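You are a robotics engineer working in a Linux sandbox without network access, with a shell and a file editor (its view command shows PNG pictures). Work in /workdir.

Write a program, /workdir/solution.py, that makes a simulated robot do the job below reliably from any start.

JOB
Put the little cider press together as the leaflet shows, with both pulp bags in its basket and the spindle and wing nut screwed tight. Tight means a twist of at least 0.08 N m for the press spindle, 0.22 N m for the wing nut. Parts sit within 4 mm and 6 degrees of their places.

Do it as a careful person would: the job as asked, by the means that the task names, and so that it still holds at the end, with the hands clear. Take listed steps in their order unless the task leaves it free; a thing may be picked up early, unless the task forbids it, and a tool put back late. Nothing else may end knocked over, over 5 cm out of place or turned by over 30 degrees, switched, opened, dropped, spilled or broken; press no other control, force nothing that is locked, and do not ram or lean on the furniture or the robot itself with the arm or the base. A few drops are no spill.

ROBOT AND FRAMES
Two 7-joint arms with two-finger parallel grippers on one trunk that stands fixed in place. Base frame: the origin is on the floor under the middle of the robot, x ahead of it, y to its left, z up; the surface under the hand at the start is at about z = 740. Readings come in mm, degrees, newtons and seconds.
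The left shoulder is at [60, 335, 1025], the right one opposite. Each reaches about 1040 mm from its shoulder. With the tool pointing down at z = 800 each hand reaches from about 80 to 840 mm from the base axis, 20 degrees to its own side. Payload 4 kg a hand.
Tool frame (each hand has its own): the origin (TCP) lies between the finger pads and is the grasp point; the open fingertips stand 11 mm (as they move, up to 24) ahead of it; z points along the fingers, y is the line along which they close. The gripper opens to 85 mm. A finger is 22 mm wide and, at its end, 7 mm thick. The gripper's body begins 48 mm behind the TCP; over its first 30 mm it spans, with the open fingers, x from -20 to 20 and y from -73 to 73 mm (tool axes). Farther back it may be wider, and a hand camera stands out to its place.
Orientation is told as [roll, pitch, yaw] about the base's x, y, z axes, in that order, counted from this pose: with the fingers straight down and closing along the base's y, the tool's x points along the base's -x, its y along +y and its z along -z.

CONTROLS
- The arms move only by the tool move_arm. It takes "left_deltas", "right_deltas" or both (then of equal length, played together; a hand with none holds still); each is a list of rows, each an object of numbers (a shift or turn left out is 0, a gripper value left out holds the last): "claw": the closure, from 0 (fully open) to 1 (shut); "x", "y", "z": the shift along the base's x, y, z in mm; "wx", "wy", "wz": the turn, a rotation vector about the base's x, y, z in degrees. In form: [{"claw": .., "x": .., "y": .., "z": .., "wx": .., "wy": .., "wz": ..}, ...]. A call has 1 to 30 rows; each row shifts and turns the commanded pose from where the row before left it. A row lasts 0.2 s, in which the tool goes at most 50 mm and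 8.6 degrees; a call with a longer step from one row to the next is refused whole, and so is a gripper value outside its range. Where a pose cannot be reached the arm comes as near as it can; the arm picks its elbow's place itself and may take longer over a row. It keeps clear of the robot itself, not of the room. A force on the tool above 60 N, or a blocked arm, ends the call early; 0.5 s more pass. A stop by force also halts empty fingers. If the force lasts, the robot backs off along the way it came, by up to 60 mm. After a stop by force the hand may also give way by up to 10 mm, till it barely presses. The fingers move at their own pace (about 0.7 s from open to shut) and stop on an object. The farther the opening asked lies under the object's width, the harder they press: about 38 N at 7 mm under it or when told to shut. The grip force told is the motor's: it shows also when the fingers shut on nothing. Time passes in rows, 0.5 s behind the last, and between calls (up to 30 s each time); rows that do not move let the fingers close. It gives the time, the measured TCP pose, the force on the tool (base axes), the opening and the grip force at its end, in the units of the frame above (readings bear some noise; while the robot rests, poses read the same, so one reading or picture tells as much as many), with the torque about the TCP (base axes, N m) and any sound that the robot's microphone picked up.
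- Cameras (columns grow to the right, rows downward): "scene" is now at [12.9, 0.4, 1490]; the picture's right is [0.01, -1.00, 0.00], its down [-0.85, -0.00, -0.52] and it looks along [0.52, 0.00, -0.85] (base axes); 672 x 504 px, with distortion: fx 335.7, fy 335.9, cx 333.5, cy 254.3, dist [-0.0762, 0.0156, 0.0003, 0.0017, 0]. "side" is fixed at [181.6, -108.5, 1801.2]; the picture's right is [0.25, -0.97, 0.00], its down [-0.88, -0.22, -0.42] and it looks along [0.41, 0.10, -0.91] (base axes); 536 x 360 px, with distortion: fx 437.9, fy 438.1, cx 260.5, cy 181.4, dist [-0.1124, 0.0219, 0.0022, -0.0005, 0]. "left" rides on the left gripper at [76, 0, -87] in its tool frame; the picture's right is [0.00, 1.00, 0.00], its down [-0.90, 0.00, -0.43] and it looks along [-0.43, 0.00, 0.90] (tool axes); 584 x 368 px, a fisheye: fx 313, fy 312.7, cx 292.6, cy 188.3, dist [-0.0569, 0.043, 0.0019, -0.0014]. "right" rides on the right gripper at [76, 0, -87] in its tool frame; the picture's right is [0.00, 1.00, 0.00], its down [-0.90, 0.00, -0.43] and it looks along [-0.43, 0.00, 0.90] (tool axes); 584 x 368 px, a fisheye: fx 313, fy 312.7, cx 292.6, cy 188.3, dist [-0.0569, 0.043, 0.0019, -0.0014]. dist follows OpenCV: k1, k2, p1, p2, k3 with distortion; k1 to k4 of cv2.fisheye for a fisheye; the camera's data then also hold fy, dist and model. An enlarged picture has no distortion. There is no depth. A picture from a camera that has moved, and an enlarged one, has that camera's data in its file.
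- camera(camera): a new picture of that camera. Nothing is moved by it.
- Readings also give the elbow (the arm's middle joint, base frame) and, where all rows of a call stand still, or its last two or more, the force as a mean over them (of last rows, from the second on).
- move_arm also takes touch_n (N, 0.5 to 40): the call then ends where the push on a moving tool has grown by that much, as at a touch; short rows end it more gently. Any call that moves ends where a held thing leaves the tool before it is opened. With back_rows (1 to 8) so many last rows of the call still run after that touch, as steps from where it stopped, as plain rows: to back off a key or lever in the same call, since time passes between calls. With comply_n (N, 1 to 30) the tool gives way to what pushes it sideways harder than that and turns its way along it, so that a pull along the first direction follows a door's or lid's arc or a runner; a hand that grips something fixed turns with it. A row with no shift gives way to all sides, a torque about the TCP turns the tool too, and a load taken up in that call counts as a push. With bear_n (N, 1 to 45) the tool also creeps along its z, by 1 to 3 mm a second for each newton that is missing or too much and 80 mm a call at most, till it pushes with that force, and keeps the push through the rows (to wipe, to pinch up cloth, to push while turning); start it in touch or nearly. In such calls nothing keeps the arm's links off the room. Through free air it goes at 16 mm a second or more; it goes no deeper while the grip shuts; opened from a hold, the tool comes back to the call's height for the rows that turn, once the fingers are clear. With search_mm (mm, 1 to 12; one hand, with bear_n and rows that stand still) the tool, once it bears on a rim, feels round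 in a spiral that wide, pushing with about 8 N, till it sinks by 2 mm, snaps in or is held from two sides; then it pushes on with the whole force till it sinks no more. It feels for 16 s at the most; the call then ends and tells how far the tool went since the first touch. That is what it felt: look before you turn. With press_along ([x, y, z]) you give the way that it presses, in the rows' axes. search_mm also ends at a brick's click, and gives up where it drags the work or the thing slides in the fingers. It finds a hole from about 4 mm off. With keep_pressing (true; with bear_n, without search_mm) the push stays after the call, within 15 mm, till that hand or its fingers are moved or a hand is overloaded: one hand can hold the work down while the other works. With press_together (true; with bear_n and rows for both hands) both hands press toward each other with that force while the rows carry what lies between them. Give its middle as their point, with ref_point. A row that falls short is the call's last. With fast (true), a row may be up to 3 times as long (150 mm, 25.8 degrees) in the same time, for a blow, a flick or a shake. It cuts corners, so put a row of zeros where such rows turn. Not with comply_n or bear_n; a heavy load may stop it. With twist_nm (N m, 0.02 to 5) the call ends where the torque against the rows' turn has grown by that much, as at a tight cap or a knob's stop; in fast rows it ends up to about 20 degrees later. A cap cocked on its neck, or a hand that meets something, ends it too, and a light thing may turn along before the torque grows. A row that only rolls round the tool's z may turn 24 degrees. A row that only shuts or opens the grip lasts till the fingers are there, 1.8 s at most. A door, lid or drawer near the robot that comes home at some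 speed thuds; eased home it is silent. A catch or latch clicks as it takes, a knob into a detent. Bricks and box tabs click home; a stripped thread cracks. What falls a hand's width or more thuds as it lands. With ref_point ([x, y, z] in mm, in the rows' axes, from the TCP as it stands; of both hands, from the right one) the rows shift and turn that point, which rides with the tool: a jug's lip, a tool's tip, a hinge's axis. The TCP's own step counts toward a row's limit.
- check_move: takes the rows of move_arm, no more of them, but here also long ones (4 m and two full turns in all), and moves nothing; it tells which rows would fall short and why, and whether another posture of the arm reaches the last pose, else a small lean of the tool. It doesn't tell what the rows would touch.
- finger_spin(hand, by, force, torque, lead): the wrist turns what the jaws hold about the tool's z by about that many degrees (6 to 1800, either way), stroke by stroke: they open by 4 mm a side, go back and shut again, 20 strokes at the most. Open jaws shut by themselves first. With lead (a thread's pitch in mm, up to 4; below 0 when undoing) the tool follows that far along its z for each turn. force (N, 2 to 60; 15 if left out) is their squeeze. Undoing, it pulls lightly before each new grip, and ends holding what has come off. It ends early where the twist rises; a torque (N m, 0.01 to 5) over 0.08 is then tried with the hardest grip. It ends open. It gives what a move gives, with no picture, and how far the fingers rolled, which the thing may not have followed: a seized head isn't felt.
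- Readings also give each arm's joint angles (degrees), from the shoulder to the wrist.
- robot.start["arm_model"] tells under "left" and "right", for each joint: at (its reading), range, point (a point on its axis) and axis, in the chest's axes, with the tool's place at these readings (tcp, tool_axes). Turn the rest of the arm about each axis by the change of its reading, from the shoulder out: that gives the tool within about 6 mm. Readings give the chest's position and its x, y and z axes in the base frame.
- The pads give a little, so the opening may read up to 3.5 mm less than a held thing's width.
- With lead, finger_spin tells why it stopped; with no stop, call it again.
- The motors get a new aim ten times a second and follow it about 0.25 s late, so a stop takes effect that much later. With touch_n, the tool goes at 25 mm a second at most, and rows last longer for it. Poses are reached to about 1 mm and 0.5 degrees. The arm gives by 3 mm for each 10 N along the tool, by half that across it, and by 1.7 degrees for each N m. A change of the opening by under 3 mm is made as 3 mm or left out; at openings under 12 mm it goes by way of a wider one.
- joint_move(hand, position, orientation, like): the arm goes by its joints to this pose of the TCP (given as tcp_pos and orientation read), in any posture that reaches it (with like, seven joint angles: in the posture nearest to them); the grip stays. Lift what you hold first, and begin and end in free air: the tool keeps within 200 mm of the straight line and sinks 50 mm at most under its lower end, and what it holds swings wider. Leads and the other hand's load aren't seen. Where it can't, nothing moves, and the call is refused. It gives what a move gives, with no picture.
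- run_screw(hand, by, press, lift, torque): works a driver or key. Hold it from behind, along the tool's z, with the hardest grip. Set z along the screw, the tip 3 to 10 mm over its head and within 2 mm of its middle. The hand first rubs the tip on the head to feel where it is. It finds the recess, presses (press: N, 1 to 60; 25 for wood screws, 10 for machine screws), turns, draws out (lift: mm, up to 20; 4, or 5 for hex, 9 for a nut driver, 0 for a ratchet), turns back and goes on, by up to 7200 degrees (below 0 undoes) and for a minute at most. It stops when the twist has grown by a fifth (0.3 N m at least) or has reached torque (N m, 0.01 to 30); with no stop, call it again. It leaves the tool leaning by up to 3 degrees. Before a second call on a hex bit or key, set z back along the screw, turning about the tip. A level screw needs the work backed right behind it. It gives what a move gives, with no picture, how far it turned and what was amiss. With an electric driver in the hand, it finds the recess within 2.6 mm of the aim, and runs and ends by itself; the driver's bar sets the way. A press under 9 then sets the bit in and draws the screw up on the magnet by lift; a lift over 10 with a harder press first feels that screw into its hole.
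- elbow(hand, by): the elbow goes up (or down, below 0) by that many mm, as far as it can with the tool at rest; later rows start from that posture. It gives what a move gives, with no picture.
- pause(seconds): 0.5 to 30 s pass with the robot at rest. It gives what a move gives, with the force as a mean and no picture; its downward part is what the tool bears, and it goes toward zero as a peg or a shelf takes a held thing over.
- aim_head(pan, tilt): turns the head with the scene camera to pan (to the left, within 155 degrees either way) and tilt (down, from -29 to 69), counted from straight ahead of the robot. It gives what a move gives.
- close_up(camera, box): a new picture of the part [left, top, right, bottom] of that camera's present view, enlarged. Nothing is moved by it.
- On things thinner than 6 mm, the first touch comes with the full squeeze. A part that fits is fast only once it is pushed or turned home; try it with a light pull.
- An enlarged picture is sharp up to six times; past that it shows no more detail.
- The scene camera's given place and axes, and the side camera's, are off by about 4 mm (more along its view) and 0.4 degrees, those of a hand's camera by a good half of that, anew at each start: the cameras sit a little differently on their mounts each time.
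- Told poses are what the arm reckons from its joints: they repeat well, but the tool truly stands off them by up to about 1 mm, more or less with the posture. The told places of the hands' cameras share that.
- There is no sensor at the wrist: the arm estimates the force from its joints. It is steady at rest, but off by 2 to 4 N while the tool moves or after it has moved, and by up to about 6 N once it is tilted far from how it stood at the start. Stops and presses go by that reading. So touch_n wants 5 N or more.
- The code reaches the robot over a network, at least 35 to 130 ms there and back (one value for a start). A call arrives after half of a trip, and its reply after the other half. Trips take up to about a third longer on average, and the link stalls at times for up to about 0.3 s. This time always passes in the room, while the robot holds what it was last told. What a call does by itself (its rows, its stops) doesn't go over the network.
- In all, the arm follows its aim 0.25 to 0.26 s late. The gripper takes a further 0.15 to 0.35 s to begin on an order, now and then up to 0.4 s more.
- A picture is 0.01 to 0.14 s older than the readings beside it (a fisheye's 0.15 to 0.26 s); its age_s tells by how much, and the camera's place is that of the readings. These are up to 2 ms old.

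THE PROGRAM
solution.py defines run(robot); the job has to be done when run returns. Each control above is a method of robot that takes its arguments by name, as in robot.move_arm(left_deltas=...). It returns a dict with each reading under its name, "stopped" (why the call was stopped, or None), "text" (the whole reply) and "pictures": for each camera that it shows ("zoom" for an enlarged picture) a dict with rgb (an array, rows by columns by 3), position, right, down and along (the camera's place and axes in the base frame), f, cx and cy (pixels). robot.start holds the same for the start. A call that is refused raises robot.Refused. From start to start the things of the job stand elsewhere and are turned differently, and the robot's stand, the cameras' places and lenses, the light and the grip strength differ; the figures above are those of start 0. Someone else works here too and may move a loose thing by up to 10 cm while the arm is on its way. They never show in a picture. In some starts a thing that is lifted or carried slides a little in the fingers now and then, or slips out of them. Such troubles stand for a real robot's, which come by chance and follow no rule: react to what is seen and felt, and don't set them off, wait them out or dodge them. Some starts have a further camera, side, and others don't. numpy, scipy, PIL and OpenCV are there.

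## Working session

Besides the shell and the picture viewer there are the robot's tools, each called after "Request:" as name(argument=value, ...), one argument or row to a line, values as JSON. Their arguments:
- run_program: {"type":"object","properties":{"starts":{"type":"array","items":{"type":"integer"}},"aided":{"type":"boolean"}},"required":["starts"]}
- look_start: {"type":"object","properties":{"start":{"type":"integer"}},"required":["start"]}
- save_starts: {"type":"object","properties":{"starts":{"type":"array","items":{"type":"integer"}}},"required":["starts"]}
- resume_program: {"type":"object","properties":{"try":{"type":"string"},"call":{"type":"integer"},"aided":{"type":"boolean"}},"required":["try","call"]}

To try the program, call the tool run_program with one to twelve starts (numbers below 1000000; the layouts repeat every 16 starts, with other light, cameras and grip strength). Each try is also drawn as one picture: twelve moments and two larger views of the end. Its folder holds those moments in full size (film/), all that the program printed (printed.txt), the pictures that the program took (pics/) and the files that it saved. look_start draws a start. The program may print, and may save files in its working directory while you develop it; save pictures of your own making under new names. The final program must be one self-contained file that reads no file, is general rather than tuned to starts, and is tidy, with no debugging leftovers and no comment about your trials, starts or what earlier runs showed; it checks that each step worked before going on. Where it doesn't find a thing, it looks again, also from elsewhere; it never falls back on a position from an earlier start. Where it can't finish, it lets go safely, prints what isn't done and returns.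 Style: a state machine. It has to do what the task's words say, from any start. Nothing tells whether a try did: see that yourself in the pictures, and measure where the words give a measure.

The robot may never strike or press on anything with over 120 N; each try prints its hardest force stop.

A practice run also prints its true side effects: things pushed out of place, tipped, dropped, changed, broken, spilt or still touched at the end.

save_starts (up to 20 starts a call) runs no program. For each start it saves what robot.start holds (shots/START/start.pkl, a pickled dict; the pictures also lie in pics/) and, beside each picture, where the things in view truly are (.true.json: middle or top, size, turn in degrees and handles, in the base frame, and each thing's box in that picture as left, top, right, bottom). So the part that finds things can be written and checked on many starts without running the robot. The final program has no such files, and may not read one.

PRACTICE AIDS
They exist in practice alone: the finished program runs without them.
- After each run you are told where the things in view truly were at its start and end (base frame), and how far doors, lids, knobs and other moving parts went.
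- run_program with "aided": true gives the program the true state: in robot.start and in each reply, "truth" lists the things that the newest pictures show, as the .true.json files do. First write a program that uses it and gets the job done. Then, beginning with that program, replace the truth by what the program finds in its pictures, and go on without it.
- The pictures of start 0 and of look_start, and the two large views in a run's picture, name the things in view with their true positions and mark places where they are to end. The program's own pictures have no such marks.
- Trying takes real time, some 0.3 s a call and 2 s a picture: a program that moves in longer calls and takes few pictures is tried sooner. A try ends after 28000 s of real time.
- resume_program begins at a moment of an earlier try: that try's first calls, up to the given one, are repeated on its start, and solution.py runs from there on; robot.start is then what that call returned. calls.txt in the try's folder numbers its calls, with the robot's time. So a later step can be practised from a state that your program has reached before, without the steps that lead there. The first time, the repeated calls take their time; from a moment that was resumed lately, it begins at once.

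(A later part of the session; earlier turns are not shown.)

```bash
cd /workdir; sed -n 1,290p src/g_job.py
```

```text
# ---------------------------------------------------------------- the job

SPINDLE_TWIST, NUT_TWIST, THREAD_LEAD = 0.15, 0.32, 2.0
EASY_REACH, LONGEST_PULL, FINGER_TO_PAN_AXIS = 628.0, 46.0, 36.0
MOST_TROUBLES, MOST_STATES = 8, 500


class State(enum.Enum):
    SURVEY = "looks over the table"
    SEEK = "looks for a missing thing with the hands' cameras"
    CALIBRATE = "learns how the cameras sit"
    PULL_PAN = "draws the pan within easy reach"
    FIND_PAN = "takes a close look at the pan"
    CHOOSE = "chooses the next part and the way to take it"
    PICK = "takes the part"
    SET_DOWN = "sets the part down within the builder's reach"
    SEAT = "puts the part into its seat"
    SCREW_SPINDLE = "screws the spindle tight"
    SCREW_NUT = "screws the wing nut tight"
    CHECK = "looks how the part sits"
    SQUARE_BAG = "pushes the bag straight"
    RECOVER = "gets clear after trouble"
    GIVE_UP = "lets go safely"
    FINISH = "takes the hands away"
    END = "has ended"


class Job:
    """The state machine. Each state is a method that gives the next state."""

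    def __init__(self, robot):
        self.link = Link(robot)
        self.arms = [Arm(self.link, name) for name in ("left", "right")]
        self.bench = Bench()
        self.builder = self.plan = self.origin = self.trouble = None
        self.scene_shift = np.zeros(3)
        self.pan_is_sure = self.survey_is_fresh = False
        self.troubles = self.nudges = 0

    def run(self, state=State.SURVEY):
        for count in range(MOST_STATES):
            if state is State.END:
                return
            try:
                state = getattr(self, state.name.lower())()
            except Trouble as trouble:
                print(f"Trouble while the robot {state.value}: {trouble}.")
                state = self.after(trouble, state)
            if count == MOST_STATES - 10 and state is not State.END:
                state = State.GIVE_UP

    def after(self, trouble, state):
        self.trouble, self.troubles = trouble, self.troubles + 1
        for arm in self.arms:
            if arm.load and isinstance(trouble, Lost):
                self.bench.things.remove(arm.load)
                arm.load = None
        if state is State.FINISH:
            return State.END
        if state is State.GIVE_UP:
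            return State.FINISH
        return State.RECOVER if self.troubles <= MOST_TROUBLES else State.GIVE_UP

    # ------------------------------------------------------------ moving about

    def travel(self, arm, goal, opening=None):
        """Takes the hand over all things to the goal, slowly wherever it comes near one."""
        for other in self.arms:
            if other is not arm and goal is not arm.home:
                self.park(other)
        opening = arm.opening if opening is None else opening
        legs = self.bench.route(arm, goal, opening)
        if not legs:
            raise Trouble(f"the {arm.name} hand has no free way")
        for leg in legs:
            if leg is legs[1] and abs(opening - arm.opening) > 2:
                arm.set_opening(opening)
            steps = [(b, min(room_a, room_b) < NEAR) for (a, room_a), (b, room_b) in itertools.pairwise(leg)
                     if norm(a.p - b.p) + a.angle_to(b) > 0.2]
            for near, stretch in itertools.groupby(steps, key=lambda step: step[1]):
                stances = [stance for stance, _ in stretch]
                if not near:
                    arm.move(*stances)
                elif not arm.feel(*stances, force=10):
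                    raise Trouble(f"the {arm.name} hand touched something on its way")

    def park(self, arm):
        if norm(arm.pose.p - arm.home.p) > 10:
            self.travel(arm, arm.home)

    def rise(self, arm, by, force=15.0):
        """Lifts the hand slowly."""
        top = arm.goal.p[2] + by
        for _ in range(2):
            if arm.feel(*map(arm.eased, arm.goal.steps(arm.goal.at_height(top), 20, 8)), force=force):
                return
        raise Trouble(f"the {arm.name} hand is held back")

    def let_go(self, arm, carrier=None):
        """Opens the fingers and lifts them over the part."""
        part, pose, arm.load = arm.load, arm.load.pose, None
        part.put(pose, carrier)
        arm.set_opening(arm.grip.opening)
        self.rise(arm, part.corners[:, 2].max() - arm.pose.p[2] + 30)

    # ------------------------------------------------------------ looking

    def overview(self):
        """A sharp picture of the whole work area from the head."""
        self.link.call("aim_head", pan=0, tilt=52)
        whole = View(self.link.call("camera", camera="scene")["pictures"]["scene"])
        pixels = whole.project([(*corner, self.bench.level + z) for corner in WORK_AREA for z in (0, 130)])
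        columns, rows = (np.linspace(pixels[:, i].min(), pixels[:, i].max(), count) for i, count in ((0, 4), (1, 3)))
        view = View(mosaic([self.link.enlarge("scene", whole, np.array([xs, ys]).T + [[-5], [5]])
                            for ys in itertools.pairwise(rows) for xs in itertools.pairwise(columns)]))
        view.frame = view.frame.shifted(self.scene_shift)
        return view

    def look_from_above(self, arm, point, radius, distance, rolls=(60, 130, 200, 270), but=None):
        """A picture of the place round a point, from the first of these rolls that the hand can get to."""
        for roll in rolls:
            stance = arm.facing(point, distance, roll)
            if self.bench.route(arm, stance, arm.opening) and self.bench.room(arm, stance.pose(arm.outline(arm.opening))) > 20:
                self.travel(arm, stance)
                view = arm.look(around(point, radius), self.bench.screens(but))
                view.screens += [arm.load.body] if arm.load else []
                return view
        return None

    def sight(self, arm, part):
        """Finds out just where the part stands that the hand is over."""
        bench = self.bench
        sought = part.carrier if part.carrier in bench.of(RACK) + bench.of(HOLDER) else part
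        if sought.carrier is None:
            looks = bench.looks(sought.kind)
            others = [thing for thing in bench.standing(sought) if thing.carrier is not sought]
            view = arm.look(margin_round(sought.pose(looks.corners), 30))
            yaws = sought.pose.yaw + np.array([0, -10, 10, -20, 20][:5 if looks.period else 1])
            found, score = Search(view, bench.level, others).find(looks, near=sought.pose(looks.middle), yaws=yaws)
            if score < SURE:
                bench.shunned += [(sought.kind, sought.middle)] * (self.survey_is_fresh and self.troubles > 0)
                raise Trouble(f"the {sought.kind.name} is not where it was seen")
            sought.put(found.pose)
        if part.kind is SPINDLE and part.carrier:
            view = arm.look(margin_round(part.corners, 12), bench.screens(part))
            part.put(fit(view, SPINDLE.shape, part.pose, (0.7, 0.7, 0, 0.7, 0.7, 0), (4, 2, 1))[0], part.carrier)

    def look_at_load(self, arm, pushed=False):
        """Finds out how the part lies in the fingers: it may have slid down, and a push may have tilted it."""
        load = arm.load
        span = margin_round(np.vstack([arm.hold(load.kind.corners) + UP * down for down in (0, 15)]), 12)
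        twin = arm.look(arm.pose(span))
        arm.move(arm.eased(arm.goal.shifted(UP * 15 + 2.5 * arm.goal.pose.R[:, 1])))
        view = arm.look(arm.pose(span), self.bench.screens())
        view.twins.append(twin)
        arm.hold = match_load(view, load.kind, arm.hold, pushed)
        load.put(view.tool * arm.hold, arm)

    def look_at_pan(self, arm):
        """Makes sure from beside the load that the pan stands where it did."""
        bench, pan = self.bench, self.bench.pan
        top = max(thing.corners[:, 2].max() for thing in bench.on(pan) + [pan])
        span = np.vstack([around(pan.pose(UP * PAN_FLOOR), 100), around(flat(pan.pose.p) + UP * top, 75)])
        view = arm.look(span, bench.screens(pan) + [arm.load.body])
        pose, share = fit(view, bench.press(arm.load.kind is STAVE), pan.pose, (2, 2, 0, 0, 0, 1), (2.5, 1.2, 0.7))
        if share < 0.4:
            raise Trouble("the pan is not where it was")
        pan.put(pose)

    # ------------------------------------------------------------ states: getting ready

    def onward(self):
        """The state that follows once the table has been looked at."""
        if not self.bench.pan:
            return State.SEEK
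        if not self.builder:
            return State.CALIBRATE
        if not self.pan_is_sure:
            return State.FIND_PAN
        if self.plan and self.plan.arm.load:
            return State.SEAT if self.plan.seat else State.SET_DOWN
        return State.CHOOSE

    def survey(self):
        for arm in self.arms:
            self.park(arm)
        before = self.bench.pan and self.bench.pan.pose
        self.bench.survey(self.overview())
        self.pan_is_sure &= bool(before) and self.bench.pan.pose is before
        self.survey_is_fresh = True
        return self.onward()

    def seek(self):
        bench = self.bench
        kind = bench.open_seats()[0][0].kind if bench.pan else PAN
        source = {STAVE: RACK, SPINDLE: HOLDER}.get(kind, kind)
        kind = source if bench.lacks(source) else kind
        points = [vec(x, y, bench.level) for y in (-90, -350, 170, 430) for x in (720, 450)]
        for point in points:
            arm = min(self.arms, key=lambda arm: norm(point - arm.shoulder))
            view = self.look_from_above(arm, point, 190, 400, (30, 90, 150))
            if view and bench.discover(Search(view, bench.level, bench.standing()), kind):
                return self.onward()
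        bench.shunned.clear()
        raise Trouble(f"no {kind.name} is to be seen")

    def pan_sightings(self, arm, viewpoints):
        """Views of the sockets, each with the pan's pose as it shows there."""
        pan, sightings = self.bench.pan, []
        for distance, rolls in viewpoints:
            view = self.look_from_above(arm, pan.pose(UP * PAN_TOP), 125, distance, rolls, pan)
            pose, share = match_pan(view, SOCKETS, pan.pose, (0, 8, -8)) if view else (None, 0)
            if share > 0.65:
                sightings.append((view, pose))
        if len(sightings) < 0.6 * len(viewpoints):
            raise Trouble("the pan is not where it was seen")
        return sightings

    def touch_pan_floor(self, arm, middle, yaw):
        """Lowers the shut fingers onto the floor between the sockets. Gives the floor's height."""
        stance = arm.stance_for(Stance(flat(middle) + UP * (self.bench.level + PAN_FLOOR + 24), yaw).pose)
        self.travel(arm, arm.eased(stance.shifted(UP * 35)), 0)
        arm.feel(arm.eased(stance.shifted(UP * 6)))
        if arm.feel(arm.eased(stance.shifted(-UP * 12)), force=6, pace=1.5) or arm.pose.p[2] > stance.p[2] + 10:
            raise Trouble("the pan's floor is not where it seemed")
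        return arm.pose(vec(0, 0, 24))[2]

    def calibrate(self):
        bench, seen = self.bench, self.bench.pan.pose
        builder, helper = sorted(self.arms, key=lambda arm: norm((bench.of(RACK) + [bench.pan])[0].pose.p - arm.shoulder))
        sightings = self.pan_sightings(builder, [(260, (40, 70)), (180, (110, 130)), (250, (180, 200)),
                                                 (180, (250, 230)), (230, (320, 290))])
        middle = np.mean([pose.p for _, pose in sightings], 0)
        bench.level = self.touch_pan_floor(builder, middle, bearing(middle - builder.shoulder) + 175) - PAN_FLOOR
        self.rise(builder, 30)
        guess = Pose.at(*middle[:2], bench.level, sightings[0][1].yaw)
        sightings = [(view, pose * Pose.at(yaw=45 * round(wrap(guess.yaw - pose.yaw) / 45))) for view, pose in sightings]
        builder.mount, pose = adjust_mount(sightings, guess, (20, 20, 0, 0, 0, 10))
        pose = face_spout([view for view, _ in sightings], pose)
        shift = flat(pose.p - seen.p)
        if norm(shift) > 25:
            raise Trouble("the pan has been moved")
        self.scene_shift = self.scene_shift + shift
        bench.overview.frame = bench.overview.frame.shifted(shift)
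        for thing in bench.on(None):
            thing.put(thing.pose.shifted(pose.p - seen.p))
        bench.pan.put(pose)
        sightings = self.pan_sightings(helper, [(270, (30, 60)), (200, (100, 70)), (240, (190, 150))])
        helper.mount, _ = adjust_mount(sightings, pose, (0.5, 0.5, 0.3, 0, 0, 0.2))
        self.builder, self.pan_is_sure = builder, True
        return State.PULL_PAN

    def pull_pan(self):
        bench, arm, pan = self.bench, self.builder, self.bench.pan
        span = flat(arm.shoulder - pan.pose.p)
        distance = min(norm(span) - EASY_REACH, LONGEST_PULL)
        if distance < 4:
            return State.CHOOSE
        ways = [heading(bearing(span) + angle) for angle in (0, 15, -15, 30, -30)]
        way = max(ways, key=lambda way: min(bench.room(arm, pan.pose.shifted(way * distance)(PAN.skin), pan), 15))
        self.touch_pan_floor(arm, pan.pose.p, bearing(way))
        self.rise(arm, 4)
        start, target = arm.goal, pan.pose.shifted(way * distance)
        for _ in range(4):
            short = (target.p - arm.pose(vec(0, 0, 20))) @ way + FINGER_TO_PAN_AXIS
            if short > 1.5:
                arm.feel(arm.goal.shifted(way * short), force=40, pace=2)
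        pulled = max((arm.pose(vec(0, 0, 20)) - pan.pose.p) @ way - FINGER_TO_PAN_AXIS, 0)
        pan.put(pan.pose.shifted(way * pulled))
        arm.feel(arm.eased(start.shifted(way * (pulled + 15))), force=40)
        self.rise(arm, 35)
        return State.FIND_PAN

    def find_pan(self):
        pan = self.bench.pan
        for rolls in ((130, 60), (270, 200)):
            distance = 330 + 130 * bool(self.builder.load)
            view = self.look_from_above(self.builder, pan.pose(UP * PAN_TOP), 125, distance, rolls, pan)
            pose, share = match_pan(view, self.bench.press(), pan.pose) if view else (None, 0)
            if share > 0.55:
                pan.put(pose)
                self.pan_is_sure = True
                return self.onward()
        raise Trouble("the pan is not where it was seen")

    # ------------------------------------------------------------ states: fetching a part

    def choose(self):
```

```bash
cd /workdir; sed -n 290,520p src/g_job.py; cat dev/dbg.py dev/wrap.py dev/vis.py
```

```text
    def choose(self):
        bench, builder = self.bench, self.builder
        if not bench.open_seats():
            return State.FINISH
        seat = max(bench.open_seats()[0], key=lambda seat: norm(bench.pan.pose(seat.pose.p) - builder.shoulder))
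        parts = bench.spare(seat.kind)
        if not parts:
            return State.SEEK if self.survey_is_fresh else State.SURVEY
        self.plan = direct_plan(bench, builder, parts, seat) or relay_plan(bench, self.arms, builder, parts, seat)
        if not self.plan:
            raise Trouble(f"no hand can take the {seat.kind.name}")
        return State.PICK

    def pick(self):
        plan = self.plan
        arm, part, grip, before = plan.arm, plan.part, plan.grip, plan.pick
        self.travel(arm, plan.over(45), grip.opening)
        self.sight(arm, part)
        if norm(plan.pick.p - before.p) > 12 or plan.pick.angle_to(before) > 10:
            return State.CHOOSE
        self.survey_is_fresh = False
        arm.settle(plan.over(30), 0.8)
        if not arm.feel(plan.over(0), plan.pick):
            raise Trouble(f"the fingers met something beside the {part.kind.name}")
        arm.set_opening(0)
        if abs(arm.opening - grip.width) > 4:
            arm.set_opening(grip.opening)
            raise Trouble(f"the fingers did not get the {part.kind.name}")
        self.origin = part.pose
        arm.load, arm.grip, arm.hold = part, grip, grip.centred(arm.pose.inverse() * part.pose)
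        part.put(arm.pose * arm.hold, arm)
        self.rise(arm, part.kind.lift, force=30)
        return State.SEAT if plan.seat else State.SET_DOWN

    def lay(self, arm, pose):
        """Takes the load to a pose and lowers it till it touches. Gives how high above the pose it then is."""
        def holding(rise):
            return arm.eased(arm.stance_for(pose.shifted(UP * rise) * arm.load.local.inverse()))

        self.travel(arm, holding(arm.load.kind.lift + 5))
        self.look_at_load(arm)
        arm.feel(holding(4), force=7)
        arm.feel(holding(-4), force=5, pace=2)
        return arm.load.pose.p[2] - pose.p[2]

    def set_down(self):
        arm, part, goal = self.plan.arm, self.plan.part, self.plan.goal
        if self.lay(arm, goal) > 4:
            self.bench.shunned.append((None, goal(part.kind.middle)))
            self.rise(arm, 20)
            self.lay(arm, self.origin)
            self.let_go(arm)
            raise Trouble(f"something lies where the {part.kind.name} was to go")
        self.let_go(arm)
        part.put(goal)
        return State.CHOOSE

    # ------------------------------------------------------------ states: putting it together

    def over_seat(self, rise, aside=(0, 0, 0)):
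        """The stance that holds the load so far above its seat."""
        arm, pose = self.plan.arm, self.bench.pan.pose * self.plan.goal.shifted(UP * rise + aside)
        return arm.eased(arm.stance_for(pose * arm.load.local.inverse()))

    def offset(self):
        """From the seat to the part."""
        return self.plan.part.pose.p - self.bench.pan.pose(self.plan.goal.p)

    def aim(self, pushed):
        """Brings the load right over its seat."""
        arm, seat = self.plan.arm, self.plan.seat
        self.look_at_load(arm, pushed)
        self.look_at_pan(arm)
        if not arm.feel(self.over_seat(seat.hover, seat.aside), self.over_seat(seat.hover)):
            raise Trouble(f"the {seat.kind.name} met something over its seat")
        arm.settle(self.over_seat(seat.hover), 0.3)

    def lower(self, force):
        """Lowers the load into its seat, feeling round if it stays on a rim. Gives whether it got there."""
        arm, seat = self.plan.arm, self.plan.seat
        highest = seat.release + (9 if seat.kind is STAVE else 4.5)
        if seat.kind is SPINDLE:
            beside = 12 * unit(flat(arm.shoulder - arm.pose.p))
            arm.feel(self.over_seat(seat.release + 8, beside), force=6)
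            arm.feel(self.over_seat(seat.release - 8, beside), force=6, pace=1.5)
            highest = self.offset()[2] - 1.2
            self.rise(arm, 5)
            arm.settle(self.over_seat(highest + 5), 0.3)
        stances = [self.over_seat(rise) for rise in np.linspace(self.offset()[2], seat.release + 3, 4)[1:]]
        if arm.feel(*stances, force=6):
            arm.feel(self.over_seat(seat.release - 7 * (seat.kind is not BAG)), force=6, pace=1.5)
        if self.offset()[2] > highest:
            arm.bear(force, search_mm=3)
        return self.offset()[2] <= highest

    def seat(self):
        arm, seat = self.plan.arm, self.plan.seat
        self.travel(arm, self.over_seat(seat.hover + 10, seat.aside))
        for force in (10, 16, 25):
            self.aim(pushed=force > 10)
            if self.lower(force):
                break
            self.rise(arm, seat.hover + 5 - self.offset()[2], force=30)
        else:
            raise Trouble(f"the {seat.kind.name} does not go into its seat")
        if seat.kind in (SPINDLE, NUT):
            return State.SCREW_SPINDLE if seat.kind is SPINDLE else State.SCREW_NUT
        if seat.kind is STAVE:
            arm.bear(force)
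        self.let_go(arm, self.bench.pan)
        return State.CHECK

    def screw_spindle(self):
        arm, spindle = self.plan.arm, self.plan.part
        spindle.put(self.bench.pan.pose * self.plan.goal, self.bench.pan)
        arm.load = None
        for _ in range(7):
            reply = self.link.call("finger_spin", hand=arm.name, by=720, force=20, torque=SPINDLE_TWIST, lead=THREAD_LEAD)
            arm.goal = arm.stance
            if reply["stopped"]:
                break
        self.rise(arm, 45)
        if "twist" not in (reply["stopped"] or ""):
            raise Trouble("the spindle does not get tight")
        return State.CHECK

    def turn_nut(self, arm):
        """One stroke, as far as the wrist rolls, and slow near the washer. Gives whether the twist ended it."""
        roll = arm.roll(arm.stance)
        angle = min(roll - 60 if arm.side > 0 else 286 - roll, 232)
        pace = 8.0 if self.offset()[2] > 3 else 3.0
        return not arm.play([{"wz": -pace}] * max(int(angle / pace), 1), bear_n=7, twist_nm=NUT_TWIST)

    def screw_nut(self):
        arm, nut, grip, pan = self.plan.arm, self.plan.part, self.plan.grip, self.bench.pan
        for _ in range(40):
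            stopped = self.turn_nut(arm)
            self.let_go(arm, pan)
            if stopped and self.offset()[2] < 3:
                return State.CHECK
            arm.move(Stance(arm.goal.p, arm.goal.yaw + 180))
            view = arm.look(around(nut.pose.p, 60, 35))
            pose, share = fit(view, NUT.shape, nut.pose, (0.7, 0.7, 1.5, 0, 0, 3), (3, 1.5, 0.8))
            nut.put(Pose.at(*pose.p, pose.yaw + 180), pan)
            stance = Stance.of(nut.pose * grip.tool, arm.goal.yaw)
            arm.settle(stance.at_height(arm.goal.p[2]))
            if not arm.feel(stance):
                raise Trouble("the fingers met the wing nut")
            arm.set_opening(0)
            nut.put(nut.pose, arm)
            arm.load = nut
        raise Trouble("the wing nut does not get tight")

    def check(self):
        bench, plan = self.bench, self.plan
        arm, part, seat = plan.arm, plan.part, plan.seat
        place = bench.pan.pose * plan.goal
        part.put(place, bench.pan)
        arm.move(arm.eased(arm.goal.shifted(UP * 35)))
        view = arm.look(margin_round(part.corners, 15), bench.screens(part))
        pose, share = match_seated(view, part.kind, place, bench.pan.pose.p)
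        error = place.inverse() * pose
        if part.kind is BAG:
            part.put(Pose.at(*pose.p[:2], place.p[2], pose.yaw), bench.pan)
            if abs(error.yaw) > 3.5 and self.nudges < 4:
                return State.SQUARE_BAG
        part.seat, self.troubles, self.nudges = seat, 0, 0
        return State.CHOOSE if any(seat.kind is step[0].kind for step in bench.open_seats()) else State.SURVEY

    def square_bag(self):
        """One finger of the open hand pushes back the end of the bag's flat side that stands out."""
        arm, bag, opening = self.plan.arm, self.plan.part, 76
        place = self.bench.pan.pose * self.plan.goal
        error = place.inverse() * bag.pose
        end = np.sign(error.yaw)
        start = max(error((BAG_FLAT, 35 * end, 0))[0] - 2.5, BAG_FLAT - 10) if self.bench.spare(BAG) == [bag] else \
            error((BAG_FLAT, 35 * end, 0))[0] - 3

        def pad_at(x, height):
            tool = Pose((x + opening / 2, 31 * end, height + fingertip(opening)), self.plan.tool.R)
            return arm.eased(arm.stance_for(place * tool))

        arm.set_opening(opening)
        arm.move(pad_at(start, BAG_HEIGHT + 80))
        arm.feel(pad_at(start, BAG_HEIGHT + 10))
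        arm.settle(pad_at(start, BAG_HEIGHT + 10))
        arm.feel(pad_at(start, BAG_HEIGHT - 13), force=6, pace=3)
        push = place.R[:, 0] * (BAG_FLAT + 1.5 + self.nudges - start)
        arm.feel(arm.goal.shifted(push), force=8, pace=1.5)
        arm.feel(arm.goal.shifted(-4 * place.R[:, 0]), force=8, pace=1.5)
        self.rise(arm, 45)
        arm.set_opening(self.plan.grip.opening)
        arm.move(arm.eased(arm.stance_for(place.shifted(UP * 70) * self.plan.tool)))
        self.nudges += 1
        return State.CHECK

    # ------------------------------------------------------------ states: trouble and the end

    def recover(self):
        self.pan_is_sure = False
        for arm in self.arms:
            arm.goal = arm.stance
            if norm(arm.pose.p - arm.home.p) > 10:
                arm.feel(arm.eased(arm.goal.shifted(UP * 30)), force=25)
        return State.SURVEY

    def give_up(self):
        for arm in self.arms:
            if arm.load:
                self.lay(arm, self.origin)
                self.let_go(arm)
        return State.FINISH

    def finish(self):
        missing = [seat.kind.name for step in self.bench.open_seats() for seat in step]
        print("Not done: " + ", ".join(missing) + "." if missing else "The press is put together.")
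        for arm in self.arms:
            self.park(arm)
        return State.END


def run(robot):
    Job(robot).run()

import pickle as _pk
def ps(p): return '(%.1f %.1f %.1f yaw %.1f tilt %.1f)'%(*p.p,p.yaw,p.tilt)
def rnd(x,n=1): return np.round(np.array(x,float),n).tolist()
def draw(view,prisms,pose,im=None,col=(0,255,0)):
    if im is None: im=view.rgb[:,:,::-1].copy()
    P,_,_,_=contour(prisms,pose,view.eye); P=pose(P); P=P[view.shows(P)]
    for u in view.project(P): cv2.circle(im,tuple(np.round(u*16).astype(int)),12,col,-1,cv2.LINE_AA,4)
    return im
def keep(name,view,*bodies):
    im=view.rgb[:,:,::-1].copy()
    for (pr,po),c in zip(bodies,[(0,255,0),(255,255,0),(255,0,255),(0,255,255)]*9): draw(view,pr,po,im,c)
    cv2.imwrite(name+'.png',im)
    d=dict(view.__dict__); d['cache']={}
    def enc(x):
        if isinstance(x,Pose): return ('P',x.p,x.R)
        if isinstance(x,Prism): return ('Q',x.__dict__)
        if isinstance(x,View): return ('V',{k:enc(v) for k,v in dict(x.__dict__,cache={}).items()})
        if isinstance(x,(list,tuple)): return [enc(y) for y in x]
        return x
    _pk.dump(({k:enc(v) for k,v in d.items()},enc(bodies)),open(name+'.vw','wb'))
def tr(link,name,near):
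    t=[t for t in link.readings.get('truth',[]) if name in t['name']]
    if not t: return None
    t=min(t,key=lambda t:np.linalg.norm(np.array(t['centre'])-near)); return t['centre'],t['yaw'],t['tilt']
def extra(link): return [l for l in link.readings['text'].split('\n') if not l.startswith(('left_','right_','chest','head','t:','left joints','right joints'))]
def watchdog(cpu_seconds=60):
    """Ends a practice run whose program computes that long without calling the robot."""
    import threading,time,os,sys,traceback
    main=threading.get_ident(); state={'t':time.process_time()}
    def loop():
        while True:
            time.sleep(5)
            if time.process_time()-state['t']>cpu_seconds:
                print('WATCHDOG',''.join(traceback.format_stack(sys._current_frames()[main])),flush=True)
                import ctypes; ctypes.pythonapi.PyThreadState_SetAsyncExc(ctypes.c_ulong(main),ctypes.py_object(SystemExit)); time.sleep(10); os._exit(3)
    threading.Thread(target=loop,daemon=True).start()
    inner=Link.call
    def call(self,name,**a):
        state['t']=time.process_time()
        return inner(self,name,**a)
    Link.call=call

# ======== dev wrapper
import time as _time, io as _io, base64 as _b64, sys as _sys
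KINDS={k.name:k for k in (PAN,LEAFLET,RACK,HOLDER,STAVE,HOOP,SPINDLE,BAG,BOARD,BLOCK,WASHER,NUT)}
_n={'calls':0,'pic':0,'t0':_time.time()}
import builtins as _bi
def print(*a,**k):
    k.pop('flush',None)
    with open('log.txt','a') as f: _bi.print(*a,file=f,**k)
    if str(a[0]).startswith(('Trouble','Not done','The press','pan','TIME','WATCH')): _bi.print('#%d'%_n['calls'],*a,**k)
def _dump(job,state):
    class P(_pk.Pickler):
        def persistent_id(s,o):
            if isinstance(o,Kind): return ('K',o.name)
            if isinstance(o,Link): return ('L',)
            if isinstance(o,View): return ('V',)
            if isinstance(o,type) and o.__name__ in globals() and o.__module__==Pose.__module__: return ('C',o.__name__)
    def enc(o,memo):
        if id(o) in memo: return ('ref',memo[id(o)])
        if isinstance(o,Kind): return ('K',o.name)
        if isinstance(o,Link): return ('L',)
        if isinstance(o,(View,Exception)): return None
        if isinstance(o,list): return ('list',[enc(x,memo) for x in o])
        if isinstance(o,tuple): return ('tuple',[enc(x,memo) for x in o])
        if isinstance(o,(Job,Bench,Arm,Thing,Pose,Stance,Plan,Seat,Grip)):
            memo[id(o)]=n=len(memo); return ('obj',n,type(o).__name__,{k:enc(v,memo) for k,v in o.__dict__.items() if k!='lens'})
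        return ('raw',o)
    _pk.dump((state.name,enc(job,{})),open('st%04d_%s.pk'%(_n['calls'],state.name),'wb'))
def _load(data,link):
    name,tree=_pk.loads(data); memo={}
    def dec(t):
        if t is None: return None
        k=t[0]
        if k=='ref': return memo[t[1]]
        if k=='K': return KINDS[t[1]]
        if k=='L': return link
        if k=='list': return [dec(x) for x in t[1]]
        if k=='tuple': return tuple(dec(x) for x in t[1])
        if k=='raw': return t[1]
        c=globals()[t[2]]; o=memo[t[1]]=c.__new__(c)
        for a,v in t[3].items(): o.__dict__[a]=dec(v)
        return o
    return State[name],dec(tree)
def _rel(a,b):
    e=a.inverse()*b; return '%s %s'%(rnd(e.p),rnd(turn_vector(e.R)))
def cmp(link,th,own=False):
    t=tr(link,th.kind.name.split()[-1],th.middle) if th.kind in (STAVE,HOOP,BAG,BOARD,BLOCK) else None
    if not t: return ''
    return 'TRUE-est %s yaw %.0f tilt %.0f/%.1f'%(rnd((th.pose.R.T if own else np.eye(3))@(np.array(t[0])-th.middle),1 if own else 0),wrap(t[1]+90*(th.kind is STAVE)-th.pose.yaw,th.kind.period or 1),t[2],th.pose.tilt)
def instrument():
    watchdog(90); last={}
    inner=Link.call
    def call(self,name,**a):
        if _time.time()-_n['t0']>LIMIT_S: print('TIME LIMIT'); raise SystemExit
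        _n['calls']+=1; r=inner(self,name,**a); last['link']=self
        if a.get('twist_nm'): h='left' if 'left_deltas' in a else 'right'; print('      #%d twist T%s z%.1f'%(_n['calls'],r[h+'_wrist_torque'],r[h+'_tcp_pos'][2]))
        ex=[e for e in extra(self) if e and ('sound' in e.lower() or 'rolled' in e or 'felt' in e or 'since' in e or 'left the' in e)]
        if r.get('stopped') or ex:
            h='left' if 'left_deltas' in a or a.get('hand')=='left' else 'right'
            print('      #%d stop[%s] %s F%s T%s z%.1f %s'%(_n['calls'],h[0],str(r.get('stopped'))[:50],r.get(h+'_wrist_force'),r.get(h+'_wrist_torque'),r[h+'_tcp_pos'][2],str(ex)[:200] if ex else ''))
        return r
    Link.call=call
    g=globals(); fit0=fit
    def fit_(view,prisms,pose,*a,**k):
        r=fit0(view,prisms,pose,*a,**k); fn=_sys._getframe(1).f_code.co_name
        if fn in('sight','look_at_pan','screw_nut'):
            print('      #%d %s %s q%.2f'%(_n['calls'],fn,_rel(pose,r[0]),r[1])); keep('v%04d_%s'%(_n['calls'],fn),view,(prisms,r[0]))
        if fn=='attempt': last['v']=view; last.setdefault('q',[]).append(round(r[1],2))
        return r
    g['fit']=fit_
    lal=Job.look_at_load
    def look_at_load(self,arm,*a):
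        b=arm.hold; last.clear(); lal(self,arm,*a); v=last['v']; L=arm.load; piv=Pose.at(z=10)
        e=piv.inverse()*L.local*b.inverse()*piv
        print('      #%d load %s %s q%s %s'%(_n['calls'],rnd(e.p),rnd(turn_vector(e.R)),(last['q'][0],max(last['q']),len(last['q'])),cmp(self.link,L))); keep('v%04d_load'%_n['calls'],v,(L.kind.shape,v.tool*L.local),(L.kind.shape,v.tool*b))
    Job.look_at_load=look_at_load
    ms=match_seated
    def ms_(view,kind,place,axis):
        p,q=ms(view,kind,place,axis); L=last['link']
        print('      #%d seated %s %s q%.2f %s'%(_n['calls'],kind.name,_rel(place,p),q,cmp(L,Thing(kind,place),True))); keep('v%04d_check'%_n['calls'],view,(kind.shape,p),(kind.shape,place)); return p,q
    g['match_seated']=ms_
    find0=Search.find
    def find(self,kind,**k):
        t,s=find0(self,kind,**k)
        if hasattr(self.view,'tool'):
            print('      #%d find %s %.2f %s'%(_n['calls'],kind.name,s,t and ps(t.pose))); keep('v%04d_find'%_n['calls'],self.view,*([(kind.shape,t.pose)] if t else []))
        else: last.setdefault('sv',[]).append('%s %.2f'%(kind.name[-6:],s))
        return t,s
    Search.find=find
    sv=Bench.survey
    def survey(self,view):
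        last['sv']=[]; sv(self,view); print('      survey',', '.join(last['sv'])); keep('v%04d_survey'%_n['calls'],view,*[(t.kind.shape,t.pose) for t in self.things])
    Bench.survey=survey
    mp=match_pan
    def match_pan_(view,shape,pose,*a):
        p,q=mp(view,shape,pose,*a); print('      #%d pan %s q%.2f'%(_n['calls'],ps(p),q)); keep('v%04d_pan'%_n['calls'],view,(shape,p)); return p,q
    g['match_pan']=match_pan_
    for st in State:
        if st is State.END: continue
        def make(st,f):
            def w(self):
                _dump(self,st); P=self.plan
                if st is not State.CHOOSE: print('#%d t%.0f r%.0f %s %s'%(_n['calls'],self.link.readings['t'],_time.time()-_n['t0'],st.name,'%s %s %s'%(P.part.kind.name,P.arm.name,ps(P.part.pose)) if P and st is State.PICK else ''),flush=True)
                _n['tr']=_n.get('tr',0)+(st is State.RECOVER)
                if _n['tr']>MAXTR: return State.END
                if st.name==STOP_AT[0] and STOP_AT[1](self): return State.END
                r=f(self)
                if st is State.CALIBRATE: print('      level %.1f pan %s shift %s mounts %s'%(self.bench.level,ps(self.bench.pan.pose),rnd(self.scene_shift),[rnd(a.mount,2) for a in self.arms]))
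                return r
            return w
        setattr(Job,st.name.lower(),make(st,getattr(Job,st.name.lower())))
    lo=Job.lower
    def lower(self,force):
        r=lo(self,force); print('      lower',r,rnd(self.offset())); return r
    Job.lower=lower
MAXTR=99; LIMIT_S=5400; STOP_AT=(None,None); RESUME=None
def run(robot):
    instrument()
    if RESUME:
        st=dict(robot.start); st.update(robot.pause(seconds=0.5)); pics={}
        for c in ('left','right'): pics.update(robot.camera(camera=c)['pictures'])
        st['pictures']=pics; _n['calls']=RESUME[0]+3
        class RB:
            start=st; Refused=robot.Refused
            def __getattr__(s,n): return getattr(robot,n)
        fresh=Job(RB()); state,job=_load(_b64.b64decode(RESUME[1]),fresh.link)
        for o,f in [(job,fresh),(job.bench,fresh.bench)]+list(zip(job.arms,fresh.arms)):
            for k,v in f.__dict__.items(): o.__dict__.setdefault(k,v)
        if state is not State.SURVEY: job.bench.overview=job.overview()
        job.run(state)
    else: job=Job(robot); job.run()
    print('pan',job.bench.pan and ps(job.bench.pan.pose),'calls',_n['calls'],'t',job.link.readings['t'],'real %.0f'%(_time.time()-_n['t0']))
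import sys,pickle,glob
for f in sorted(glob.glob('/workdir/src/[a-z]_*.py')): exec(compile(open(f).read(),f,'exec'))
def load(f): return pickle.load(open(f,'rb'))
def draw(view,prisms,pose,im=None,col=(0,255,0),sc=1):
    if im is None: im=cv2.resize(view.rgb[:,:,::-1],None,fx=sc,fy=sc,interpolation=cv2.INTER_CUBIC).copy()
    P,_,_,_=contour(prisms,pose,view.eye); P=pose(P); P=P[view.shows(P)]
    for u in view.project(P): cv2.circle(im,tuple(np.round(((u+.5)*sc-.5)*16).astype(int)),14,col,-1,cv2.LINE_AA,4)
    return im
def ps(p): return '(%.1f %.1f %.1f yaw %.1f tilt %.1f)'%(*p.p,p.yaw,p.tilt)
def ortho(v,pose,z,half,sc,gain=1.,grid=10):
    n=int(2*half*sc); g=(np.arange(n)+.5)/sc-half; u,w=np.meshgrid(g,-g)
    im=sample(v.rgb,v.project(pose(np.dstack([u,w,np.full_like(u,z)]))))[:,:,::-1]
    im=np.clip(im*float(gain),0,255).astype(np.uint8).copy()
    if grid:
        for x in np.arange(-int(half//grid)*grid,half,grid):
            for y in np.arange(-int(half//grid)*grid,half,grid): cv2.circle(im,(int((x+half)*sc),int((half-y)*sc)),1 if (x and y) else 2,(0,255,0),-1)
    return im
def tri(obs):
    A=np.zeros((3,3));b=np.zeros(3)
    for v,uv in obs:
        d=unit(v.on_level(uv,v.eye[2]-100)-v.eye); M=np.eye(3)-np.outer(d,d); A+=M;b+=M@v.eye
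    return np.round(np.linalg.solve(A,b),1)
def loadvw(f):
    d,bodies=pickle.load(open(f,'rb'))
    def dec(x):
        if isinstance(x,tuple) and len(x)==3 and isinstance(x[0],str) and x[0]=='P': return Pose(x[1],x[2])
        if isinstance(x,tuple) and len(x)==2 and isinstance(x[0],str) and x[0]=='Q':
            q=Prism.__new__(Prism); q.levels=[]; q.__dict__.update(x[1]); return q
        if isinstance(x,tuple) and len(x)==2 and isinstance(x[0],str) and x[0]=='V':
            w=View.__new__(View); w.__dict__.update({k:dec(y) for k,y in x[1].items()}); return w
        if isinstance(x,list): return [dec(y) for y in x]
        return x
    v=View.__new__(View); v.twins=[]; v.__dict__.update({k:dec(x) for k,x in d.items()})
    return v,dec(bodies)
def rnd(x,n=1): return np.round(np.array(x,float),n).tolist()
import json
def truth(s):
    out=[]
    for t in json.load(open(f'/workdir/shots/{s%16}/pics/000_scene.true.json'))['things']:
        n=[k for k in ('pan','stave','hoop','bag','board','block') if k in t['name']][0]
        p=Pose.at(t['centre'][0],t['centre'][1],t['foot_top_z'][0],t['yaw']+(90 if n=='stave' else 0))
        if n=='pan': p=p*Pose.at(0,12)
        if n=='board': p=p*Pose.at(-24)
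        out.append((n,p))
    return out
KINDS={k.name:k for k in (PAN,LEAFLET,RACK,HOLDER,STAVE,HOOP,SPINDLE,BAG,BOARD,BLOCK,WASHER,NUT)}
def state(f):
    name,tree=pickle.load(open(f,'rb')); memo={}
    def dec(t):
        if t is None: return None
        k=t[0]
        if k=='ref': return memo[t[1]]
        if k=='K': return KINDS[t[1]]
        if k=='L': return None
        if k=='list': return [dec(x) for x in t[1]]
        if k=='tuple': return tuple(dec(x) for x in t[1])
        if k=='raw': return t[1]
        c=globals()[t[2]]; o=memo[t[1]]=c.__new__(c)
        for a,v in t[3].items(): o.__dict__[a]=dec(v)
        return o
    return dec(tree)
def states(run,name='*'): return sorted(glob.glob(f'/workdir/runs/{run}/st*_{name}.pk'))
```

```bash
cd /workdir; grep -n "pulp bag" runs/029_start50/log.txt | head -20; awk '/PICK pulp bag/{f=1} f' runs/029_start50/log.txt | cut -c1-220 | head -70; ls runs/029_start50 | grep -v "^st\|^v0" 
```

```text
121:#353 t738 r1137 PICK pulp bag right (706.2 -422.0 739.4 yaw -76.8 tilt 0.0)
122:      #356 find pulp bag 1.71 (706.5 -425.8 739.4 yaw -72.8 tilt 0.0)
126:#371 t772 r1179 PICK pulp bag left (500.0 0.0 739.4 yaw -90.0 tilt 0.0)
127:      #376 find pulp bag 1.76 (501.1 1.1 739.4 yaw -89.6 tilt 0.0)
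133:      #395 seated pulp bag [1.3, -1.9, -0.7] [0.8, -0.9, -7.2] q0.84 TRUE-est [-1.3, -4.9, 0.6] yaw -7 tilt 0/0.0
136:      #410 seated pulp bag [1.9, -1.6, -0.7] [0.9, -1.1, -5.4] q0.80 TRUE-est [-0.3, -4.8, 0.6] yaw -5 tilt 0/0.0
139:      #422 seated pulp bag [-1.1, -3.5, 0.2] [0.1, 0.3, -5.4] q0.83 TRUE-est [-0.3, -4.8, 0.6] yaw -5 tilt 0/0.0
142:      #437 seated pulp bag [1.8, -2.7, 0.5] [-0.3, -0.5, -6.2] q0.84 TRUE-est [-0.3, -4.8, 0.6] yaw -4 tilt 0/0.0
145:      #452 seated pulp bag [1.3, -0.6, 0.6] [0.2, -0.2, -4.2] q0.87 TRUE-est [-0.3, -4.8, 0.6] yaw -4 tilt 0/0.0
146:#452 t894 r1349 PICK pulp bag right (837.5 -113.3 739.4 yaw 175.1 tilt 0.0)
147:      #455 find pulp bag 1.63 (834.5 -111.0 739.4 yaw 175.1 tilt 0.0)
155:Trouble while the robot sets the part down within the builder's reach: something lies where the pulp bag was to go.
161:#491 t960 r1444 PICK pulp bag right (813.1 -96.7 739.4 yaw 175.2 tilt 0.0)
162:      #494 find pulp bag 1.64 (809.3 -93.9 739.4 yaw 176.3 tilt 0.0)
169:Trouble while the robot sets the part down within the builder's reach: something lies where the pulp bag was to go.
175:#529 t1024 r1533 PICK pulp bag right (792.5 -82.4 739.4 yaw 174.4 tilt 0.0)
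176:      #532 find pulp bag 1.67 (789.3 -80.5 739.4 yaw 175.6 tilt 0.0)
184:Trouble while the robot sets the part down within the builder's reach: something lies where the pulp bag was to go.
190:#570 t1093 r1622 PICK pulp bag right (779.3 -72.5 739.4 yaw -179.5 tilt 0.0)
191:      #573 find pulp bag 1.66 (774.6 -68.5 739.4 yaw 176.4 tilt 0.0)
#353 t738 r1137 PICK pulp bag right (706.2 -422.0 739.4 yaw -76.8 tilt 0.0)
      #356 find pulp bag 1.71 (706.5 -425.8 739.4 yaw -72.8 tilt 0.0)
#361 t755 r1154 SET_DOWN 
      #367 load [-1.6, 0.3, 0.7] [0.5, -0.3, -0.4] q(0.85, 0.85, 14) TRUE-est [-0.0, 1.0, 1.0] yaw -0 tilt 1/0.7
      #369 stop[r] stopped in row 4 (right hand): the force on the to F[-0.7, -0.3, -2.2] T[0.08, -0.2, 0.18] z840.0 
#371 t772 r1179 PICK pulp bag left (500.0 0.0 739.4 yaw -90.0 tilt 0.0)
      #376 find pulp bag 1.76 (501.1 1.1 739.4 yaw -89.6 tilt 0.0)
#380 t790 r1200 SEAT 
      #386 load [-0.3, 0.2, -0.8] [0.2, 0.5, -0.0] q(0.89, 0.89, 14) TRUE-est [-2.0, 1.0, -0.0] yaw -1 tilt 0/0.3
      #387 look_at_pan [0.5, -0.1, 0.0] [0.0, 0.0, -0.1] q0.82
      lower True [-0.2, -0.2, 33.1]
#393 t809 r1232 CHECK 
      #395 seated pulp bag [1.3, -1.9, -0.7] [0.8, -0.9, -7.2] q0.84 TRUE-est [-1.3, -4.9, 0.6] yaw -7 tilt 0/0.0
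#395 t810 r1234 SQUARE_BAG 
#408 t830 r1261 CHECK 
      #410 seated pulp bag [1.9, -1.6, -0.7] [0.9, -1.1, -5.4] q0.80 TRUE-est [-0.3, -4.8, 0.6] yaw -5 tilt 0/0.0
#410 t831 r1263 SQUARE_BAG 
#420 t848 r1286 CHECK 
      #422 seated pulp bag [-1.1, -3.5, 0.2] [0.1, 0.3, -5.4] q0.83 TRUE-est [-0.3, -4.8, 0.6] yaw -5 tilt 0/0.0
#422 t850 r1289 SQUARE_BAG 
#435 t871 r1316 CHECK 
      #437 seated pulp bag [1.8, -2.7, 0.5] [-0.3, -0.5, -6.2] q0.84 TRUE-est [-0.3, -4.8, 0.6] yaw -4 tilt 0/0.0
#437 t872 r1319 SQUARE_BAG 
#450 t893 r1347 CHECK 
      #452 seated pulp bag [1.3, -0.6, 0.6] [0.2, -0.2, -4.2] q0.87 TRUE-est [-0.3, -4.8, 0.6] yaw -4 tilt 0/0.0
#452 t894 r1349 PICK pulp bag right (837.5 -113.3 739.4 yaw 175.1 tilt 0.0)
      #455 find pulp bag 1.63 (834.5 -111.0 739.4 yaw 175.1 tilt 0.0)
#460 t914 r1371 SET_DOWN 
      #466 load [1.2, 0.9, -4.4] [-0.0, -7.8, 0.5] q(0.35, 0.66, 50) TRUE-est [5.0, 11.0, -3.0] yaw 2 tilt 16/7.9
      #467 stop[r] stopped in row 9 (right hand): the force on the to F[0.1, 0.0, -2.8] T[-0.16, -0.09, 0.04] z852.0 
      #468 stop[r] stopped in row 3 (right hand): the force on the to F[-0.4, 0.6, -2.8] T[-0.26, -0.12, 0.17] z852.1 
      #475 load [0.4, 0.1, 0.0] [-0.0, 0.1, 0.3] q(0.61, 0.62, 50) TRUE-est [-10.0, 5.0, -4.0] yaw 5 tilt 12/10.6
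      #476 stop[r] stopped in row 7 (right hand): the force on the to F[-0.6, 0.2, -1.0] T[-0.2, -0.06, 0.05] z853.1 
      #477 stop[r] stopped in row 3 (right hand): the force on the to F[-0.4, 0.3, -0.8] T[-0.24, -0.08, 0.08] z853.1 
Trouble while the robot sets the part down within the builder's reach: something lies where the pulp bag was to go.
#479 t944 r1418 RECOVER 
#480 t946 r1420 SURVEY 
      survey pan 1.70, lp bag 1.87, board 1.79, board 1.69, block 1.59, block 1.37, ng nut 1.40, washer 1.29
#489 t952 r1435 FIND_PAN 
      #491 pan (643.2 86.1 739.4 yaw 82.3 tilt 0.0) q0.78
#491 t960 r1444 PICK pulp bag right (813.1 -96.7 739.4 yaw 175.2 tilt 0.0)
      #494 find pulp bag 1.64 (809.3 -93.9 739.4 yaw 176.3 tilt 0.0)
#498 t980 r1464 SET_DOWN 
      #504 load [-0.7, 0.3, -3.8] [0.4, -6.9, 0.1] q(0.36, 0.54, 50) TRUE-est [-2.0, 9.0, -3.0] yaw 0 tilt 13/7.0
      #505 stop[r] stopped in row 8 (right hand): the force on the to F[1.0, -0.3, -1.0] T[-0.13, 0.09, 0.16] z851.8 
      #506 stop[r] stopped in row 4 (right hand): the force on the to F[0.7, 0.0, -1.5] T[-0.16, 0.03, 0.13] z851.4 
      #513 load [-2.1, 0.0, 11.6] [0.4, 0.3, 0.3] q(0.58, 0.66, 50) TRUE-est [-9.0, 3.0, 9.0] yaw 3 tilt 10/8.1
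      #515 stop[r] stopped in row 4 (right hand): the force on the to F[-0.5, -0.6, -0.5] T[-0.19, -0.04, 0.32] z852.3 
Trouble while the robot sets the part down within the builder's reach: something lies where the pulp bag was to go.
#517 t1007 r1508 RECOVER 
#518 t1009 r1510 SURVEY 
      survey pan 1.69, lp bag 1.75, board 1.74, board 1.68, block 1.58, block 1.38, ng nut 1.38, washer 1.28
#527 t1016 r1523 FIND_PAN 
      #529 pan (643.6 86.6 739.4 yaw 82.4 tilt 0.0) q0.76
#529 t1024 r1533 PICK pulp bag right (792.5 -82.4 739.4 yaw 174.4 tilt 0.0)
      #532 find pulp bag 1.67 (789.3 -80.5 739.4 yaw 175.6 tilt 0.0)
#538 t1045 r1553 SET_DOWN 
      #544 load [-0.0, 0.3, -4.7] [0.2, -6.6, 0.4] q(0.38, 0.65, 50) TRUE-est [-1.0, 7.0, -3.0] yaw 1 tilt 10/6.5
      #545 stop[r] stopped in row 8 (right hand): the force on the to F[0.3, 0.0, -1.4] T[-0.05, -0.05, 0.02] z849.8 
      #546 stop[r] stopped in row 3 (right hand): the force on the to F[0.1, 0.7, -2.4] T[-0.23, 0.07, 0.09] z849.7 
      #554 load [0.9, 0.1, -1.1] [-0.2, -0.3, 0.5] q(0.64, 0.68, 50) TRUE-est [-6.0, 4.0, -5.0] yaw 3 tilt 9/5.7
      #555 stop[r] stopped in row 8 (right hand): the force on the to F[-0.7, -0.2, -1.1] T[-0.09, -0.11, 0.07] z850.3 
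      #556 stop[r] stopped in row 3 (right hand): the force on the to F[-0.5, -0.6, -1.0] T[-0.05, -0.18, 0.1] z850.3 
Trouble while the robot sets the part down within the builder's reach: something lies where the pulp bag was to go.
#558 t1076 r1598 RECOVER 
#559 t1078 r1600 SURVEY 
      survey pan 1.68, lp bag 1.70, board 1.69, board 1.63, block 1.56, block 1.38, ng nut 1.35, washer 1.30
#568 t1085 r1613 FIND_PAN 
      #570 pan (643.7 85.8 739.4 yaw 82.4 tilt 0.0) q0.75
#570 t1093 r1622 PICK pulp bag right (779.3 -72.5 739.4 yaw -179.5 tilt 0.0)
calls.txt
film
film.png
log.txt
pics
printed.txt
solution.py
```

```bash
cd /workdir; awk '/PICK pulp bag/{f=1} f' runs/029_start54/log.txt | cut -c1-200 | head -40; echo; tail -22 runs/029_start62/log.txt | cut -c1-250
```

```text
#341 t731 r1130 PICK pulp bag right (466.1 -260.1 740.5 yaw -39.0 tilt 0.0)
      #344 find pulp bag 1.68 (467.0 -260.2 740.5 yaw -41.3 tilt 0.0)
#351 t750 r1147 SET_DOWN 
      #357 load [-1.8, 0.1, 1.8] [0.3, -0.5, -0.3] q(0.83, 0.89, 14) TRUE-est [-0.0, -0.0, 1.0] yaw -0 tilt 0/0.7
#361 t766 r1170 PICK pulp bag left (440.0 60.0 740.5 yaw -60.0 tilt 0.0)
      #366 find pulp bag 1.68 (441.6 61.9 740.5 yaw -58.9 tilt 0.0)
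#371 t787 r1192 SEAT 
      #377 load [-0.4, -0.0, 0.6] [-0.0, 0.9, 0.1] q(0.92, 0.92, 14) TRUE-est [-2.0, -1.0, -0.0] yaw -0 tilt 0/1.0
      #378 look_at_pan [-0.3, 0.2, 0.0] [0.0, 0.0, -0.7] q0.69
      lower True [0.3, 0.0, 32.8]
#387 t810 r1230 CHECK 
      #389 seated pulp bag [0.8, 0.3, 0.5] [0.5, -0.8, -4.8] q0.89 TRUE-est [-1.6, -5.2, -0.5] yaw -5 tilt 0/0.0
#389 t811 r1233 SQUARE_BAG 
#402 t832 r1263 CHECK 
      #404 seated pulp bag [0.6, 0.5, 0.2] [0.1, -0.8, -2.4] q0.90 TRUE-est [-1.6, -5.2, -0.5] yaw -2 tilt 0/0.0
#404 t833 r1266 PICK pulp bag left (744.2 -7.5 740.5 yaw 24.1 tilt 0.0)
      #407 find pulp bag 1.80 (741.4 -7.3 740.5 yaw 27.2 tilt 0.0)
#412 t847 r1281 SET_DOWN 
      #418 load [1.0, -0.2, -0.4] [-0.4, -10.8, -0.3] q(0.38, 0.73, 50) TRUE-est [3.0, -6.0, -2.0] yaw -1 tilt 6/10.7
      #420 stop[l] stopped in row 3 (left hand): the force on the too F[0.2, 0.3, -3.5] T[-0.05, 0.01, -0.15] z849.1 
      #427 load [0.5, 0.0, -0.6] [-0.0, 0.3, 0.2] q(0.7, 0.7, 14) TRUE-est [-1.0, -7.0, -1.0] yaw -2 tilt 12/0.3
      #429 stop[l] stopped in row 4 (left hand): the force on the too F[-0.6, 0.0, -0.7] T[0.09, 0.01, -0.29] z848.7 
Trouble while the robot sets the part down within the builder's reach: something lies where the pulp bag was to go.
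#431 t876 r1329 RECOVER 
#432 t878 r1330 SURVEY 
      survey pan 1.72, lp bag 1.72, board 1.65, board 1.62, block 1.67, block 1.66, ng nut 1.70, washer 1.36
#441 t885 r1346 FIND_PAN 
      #443 pan (592.0 162.7 740.5 yaw 95.2 tilt 0.0) q0.70
#443 t893 r1355 PICK pulp bag left (739.3 -22.2 740.5 yaw 20.8 tilt 0.0)
      #445 find pulp bag 1.82 (736.0 -22.0 740.5 yaw 23.6 tilt 0.0)
#452 t908 r1372 SET_DOWN 
      #458 load [1.3, -0.3, -0.5] [-0.4, -10.2, -0.4] q(0.33, 0.66, 50) TRUE-est [6.0, -5.0, -1.0] yaw -1 tilt 7/10.3
      #460 stop[l] stopped in row 4 (left hand): the force on the too F[-0.4, -0.5, -3.6] T[0.2, -0.11, -0.08] z848.6 
#462 t926 r1398 PICK pulp bag left (680.0 440.0 740.5 yaw 90.0 tilt 0.0)
      #466 find pulp bag 1.71 (696.6 429.3 740.5 yaw 88.6 tilt 0.0)
#466 t929 r1403 PICK pulp bag left (696.6 429.3 740.5 yaw 88.6 tilt 0.0)
      #468 find pulp bag 1.67 (696.2 428.8 740.5 yaw 88.2 tilt 0.0)
#472 t938 r1412 SEAT 
      #478 load [-1.1, -0.3, 1.5] [-0.2, -0.8, 0.7] q(0.87, 0.87, 14) TRUE-est [-0.0, -1.0, 2.0] yaw 1 tilt 0/1.1
      #479 look_at_pan [0.4, -1.1, 0.0] [0.0, 0.0, -0.4] q0.75

      #397 pan (608.5 66.3 740.2 yaw -82.1 tilt 0.0) q0.68
Trouble while the robot chooses the next part and the way to take it: no hand can take the pulp bag.
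#397 t815 r1298 RECOVER 
#398 t819 r1301 SURVEY 
      survey pan 1.59, lp bag 1.85, board 1.84, board 1.80, block 1.68, block 1.57, ng nut 1.29, washer 1.27
#407 t825 r1317 FIND_PAN 
      #409 pan (608.6 66.9 740.2 yaw -82.1 tilt 0.0) q0.70
Trouble while the robot chooses the next part and the way to take it: no hand can take the pulp bag.
#409 t834 r1328 RECOVER 
#410 t838 r1331 SURVEY 
      survey pan 1.55, lp bag 1.82, board 1.83, board 1.82, block 1.67, block 1.59, ng nut 1.33, washer 1.26
#419 t844 r1347 FIND_PAN 
      #421 pan (608.7 67.3 740.2 yaw -82.1 tilt 0.0) q0.70
Trouble while the robot chooses the next part and the way to take it: no hand can take the pulp bag.
#421 t853 r1359 RECOVER 
#422 t857 r1362 SURVEY 
      survey pan 1.57, lp bag 1.85, board 1.86, board 1.80, block 1.65, block 1.58, ng nut 1.35, washer 1.26
#431 t863 r1379 FIND_PAN 
      #433 pan (608.6 66.8 740.2 yaw -82.1 tilt 0.0) q0.70
Trouble while the robot chooses the next part and the way to take it: no hand can take the pulp bag.
#433 t873 r1391 RECOVER 
pan (608.6 66.8 740.2 yaw -82.1 tilt 0.0) calls 433 t 872.8 real 1391
```

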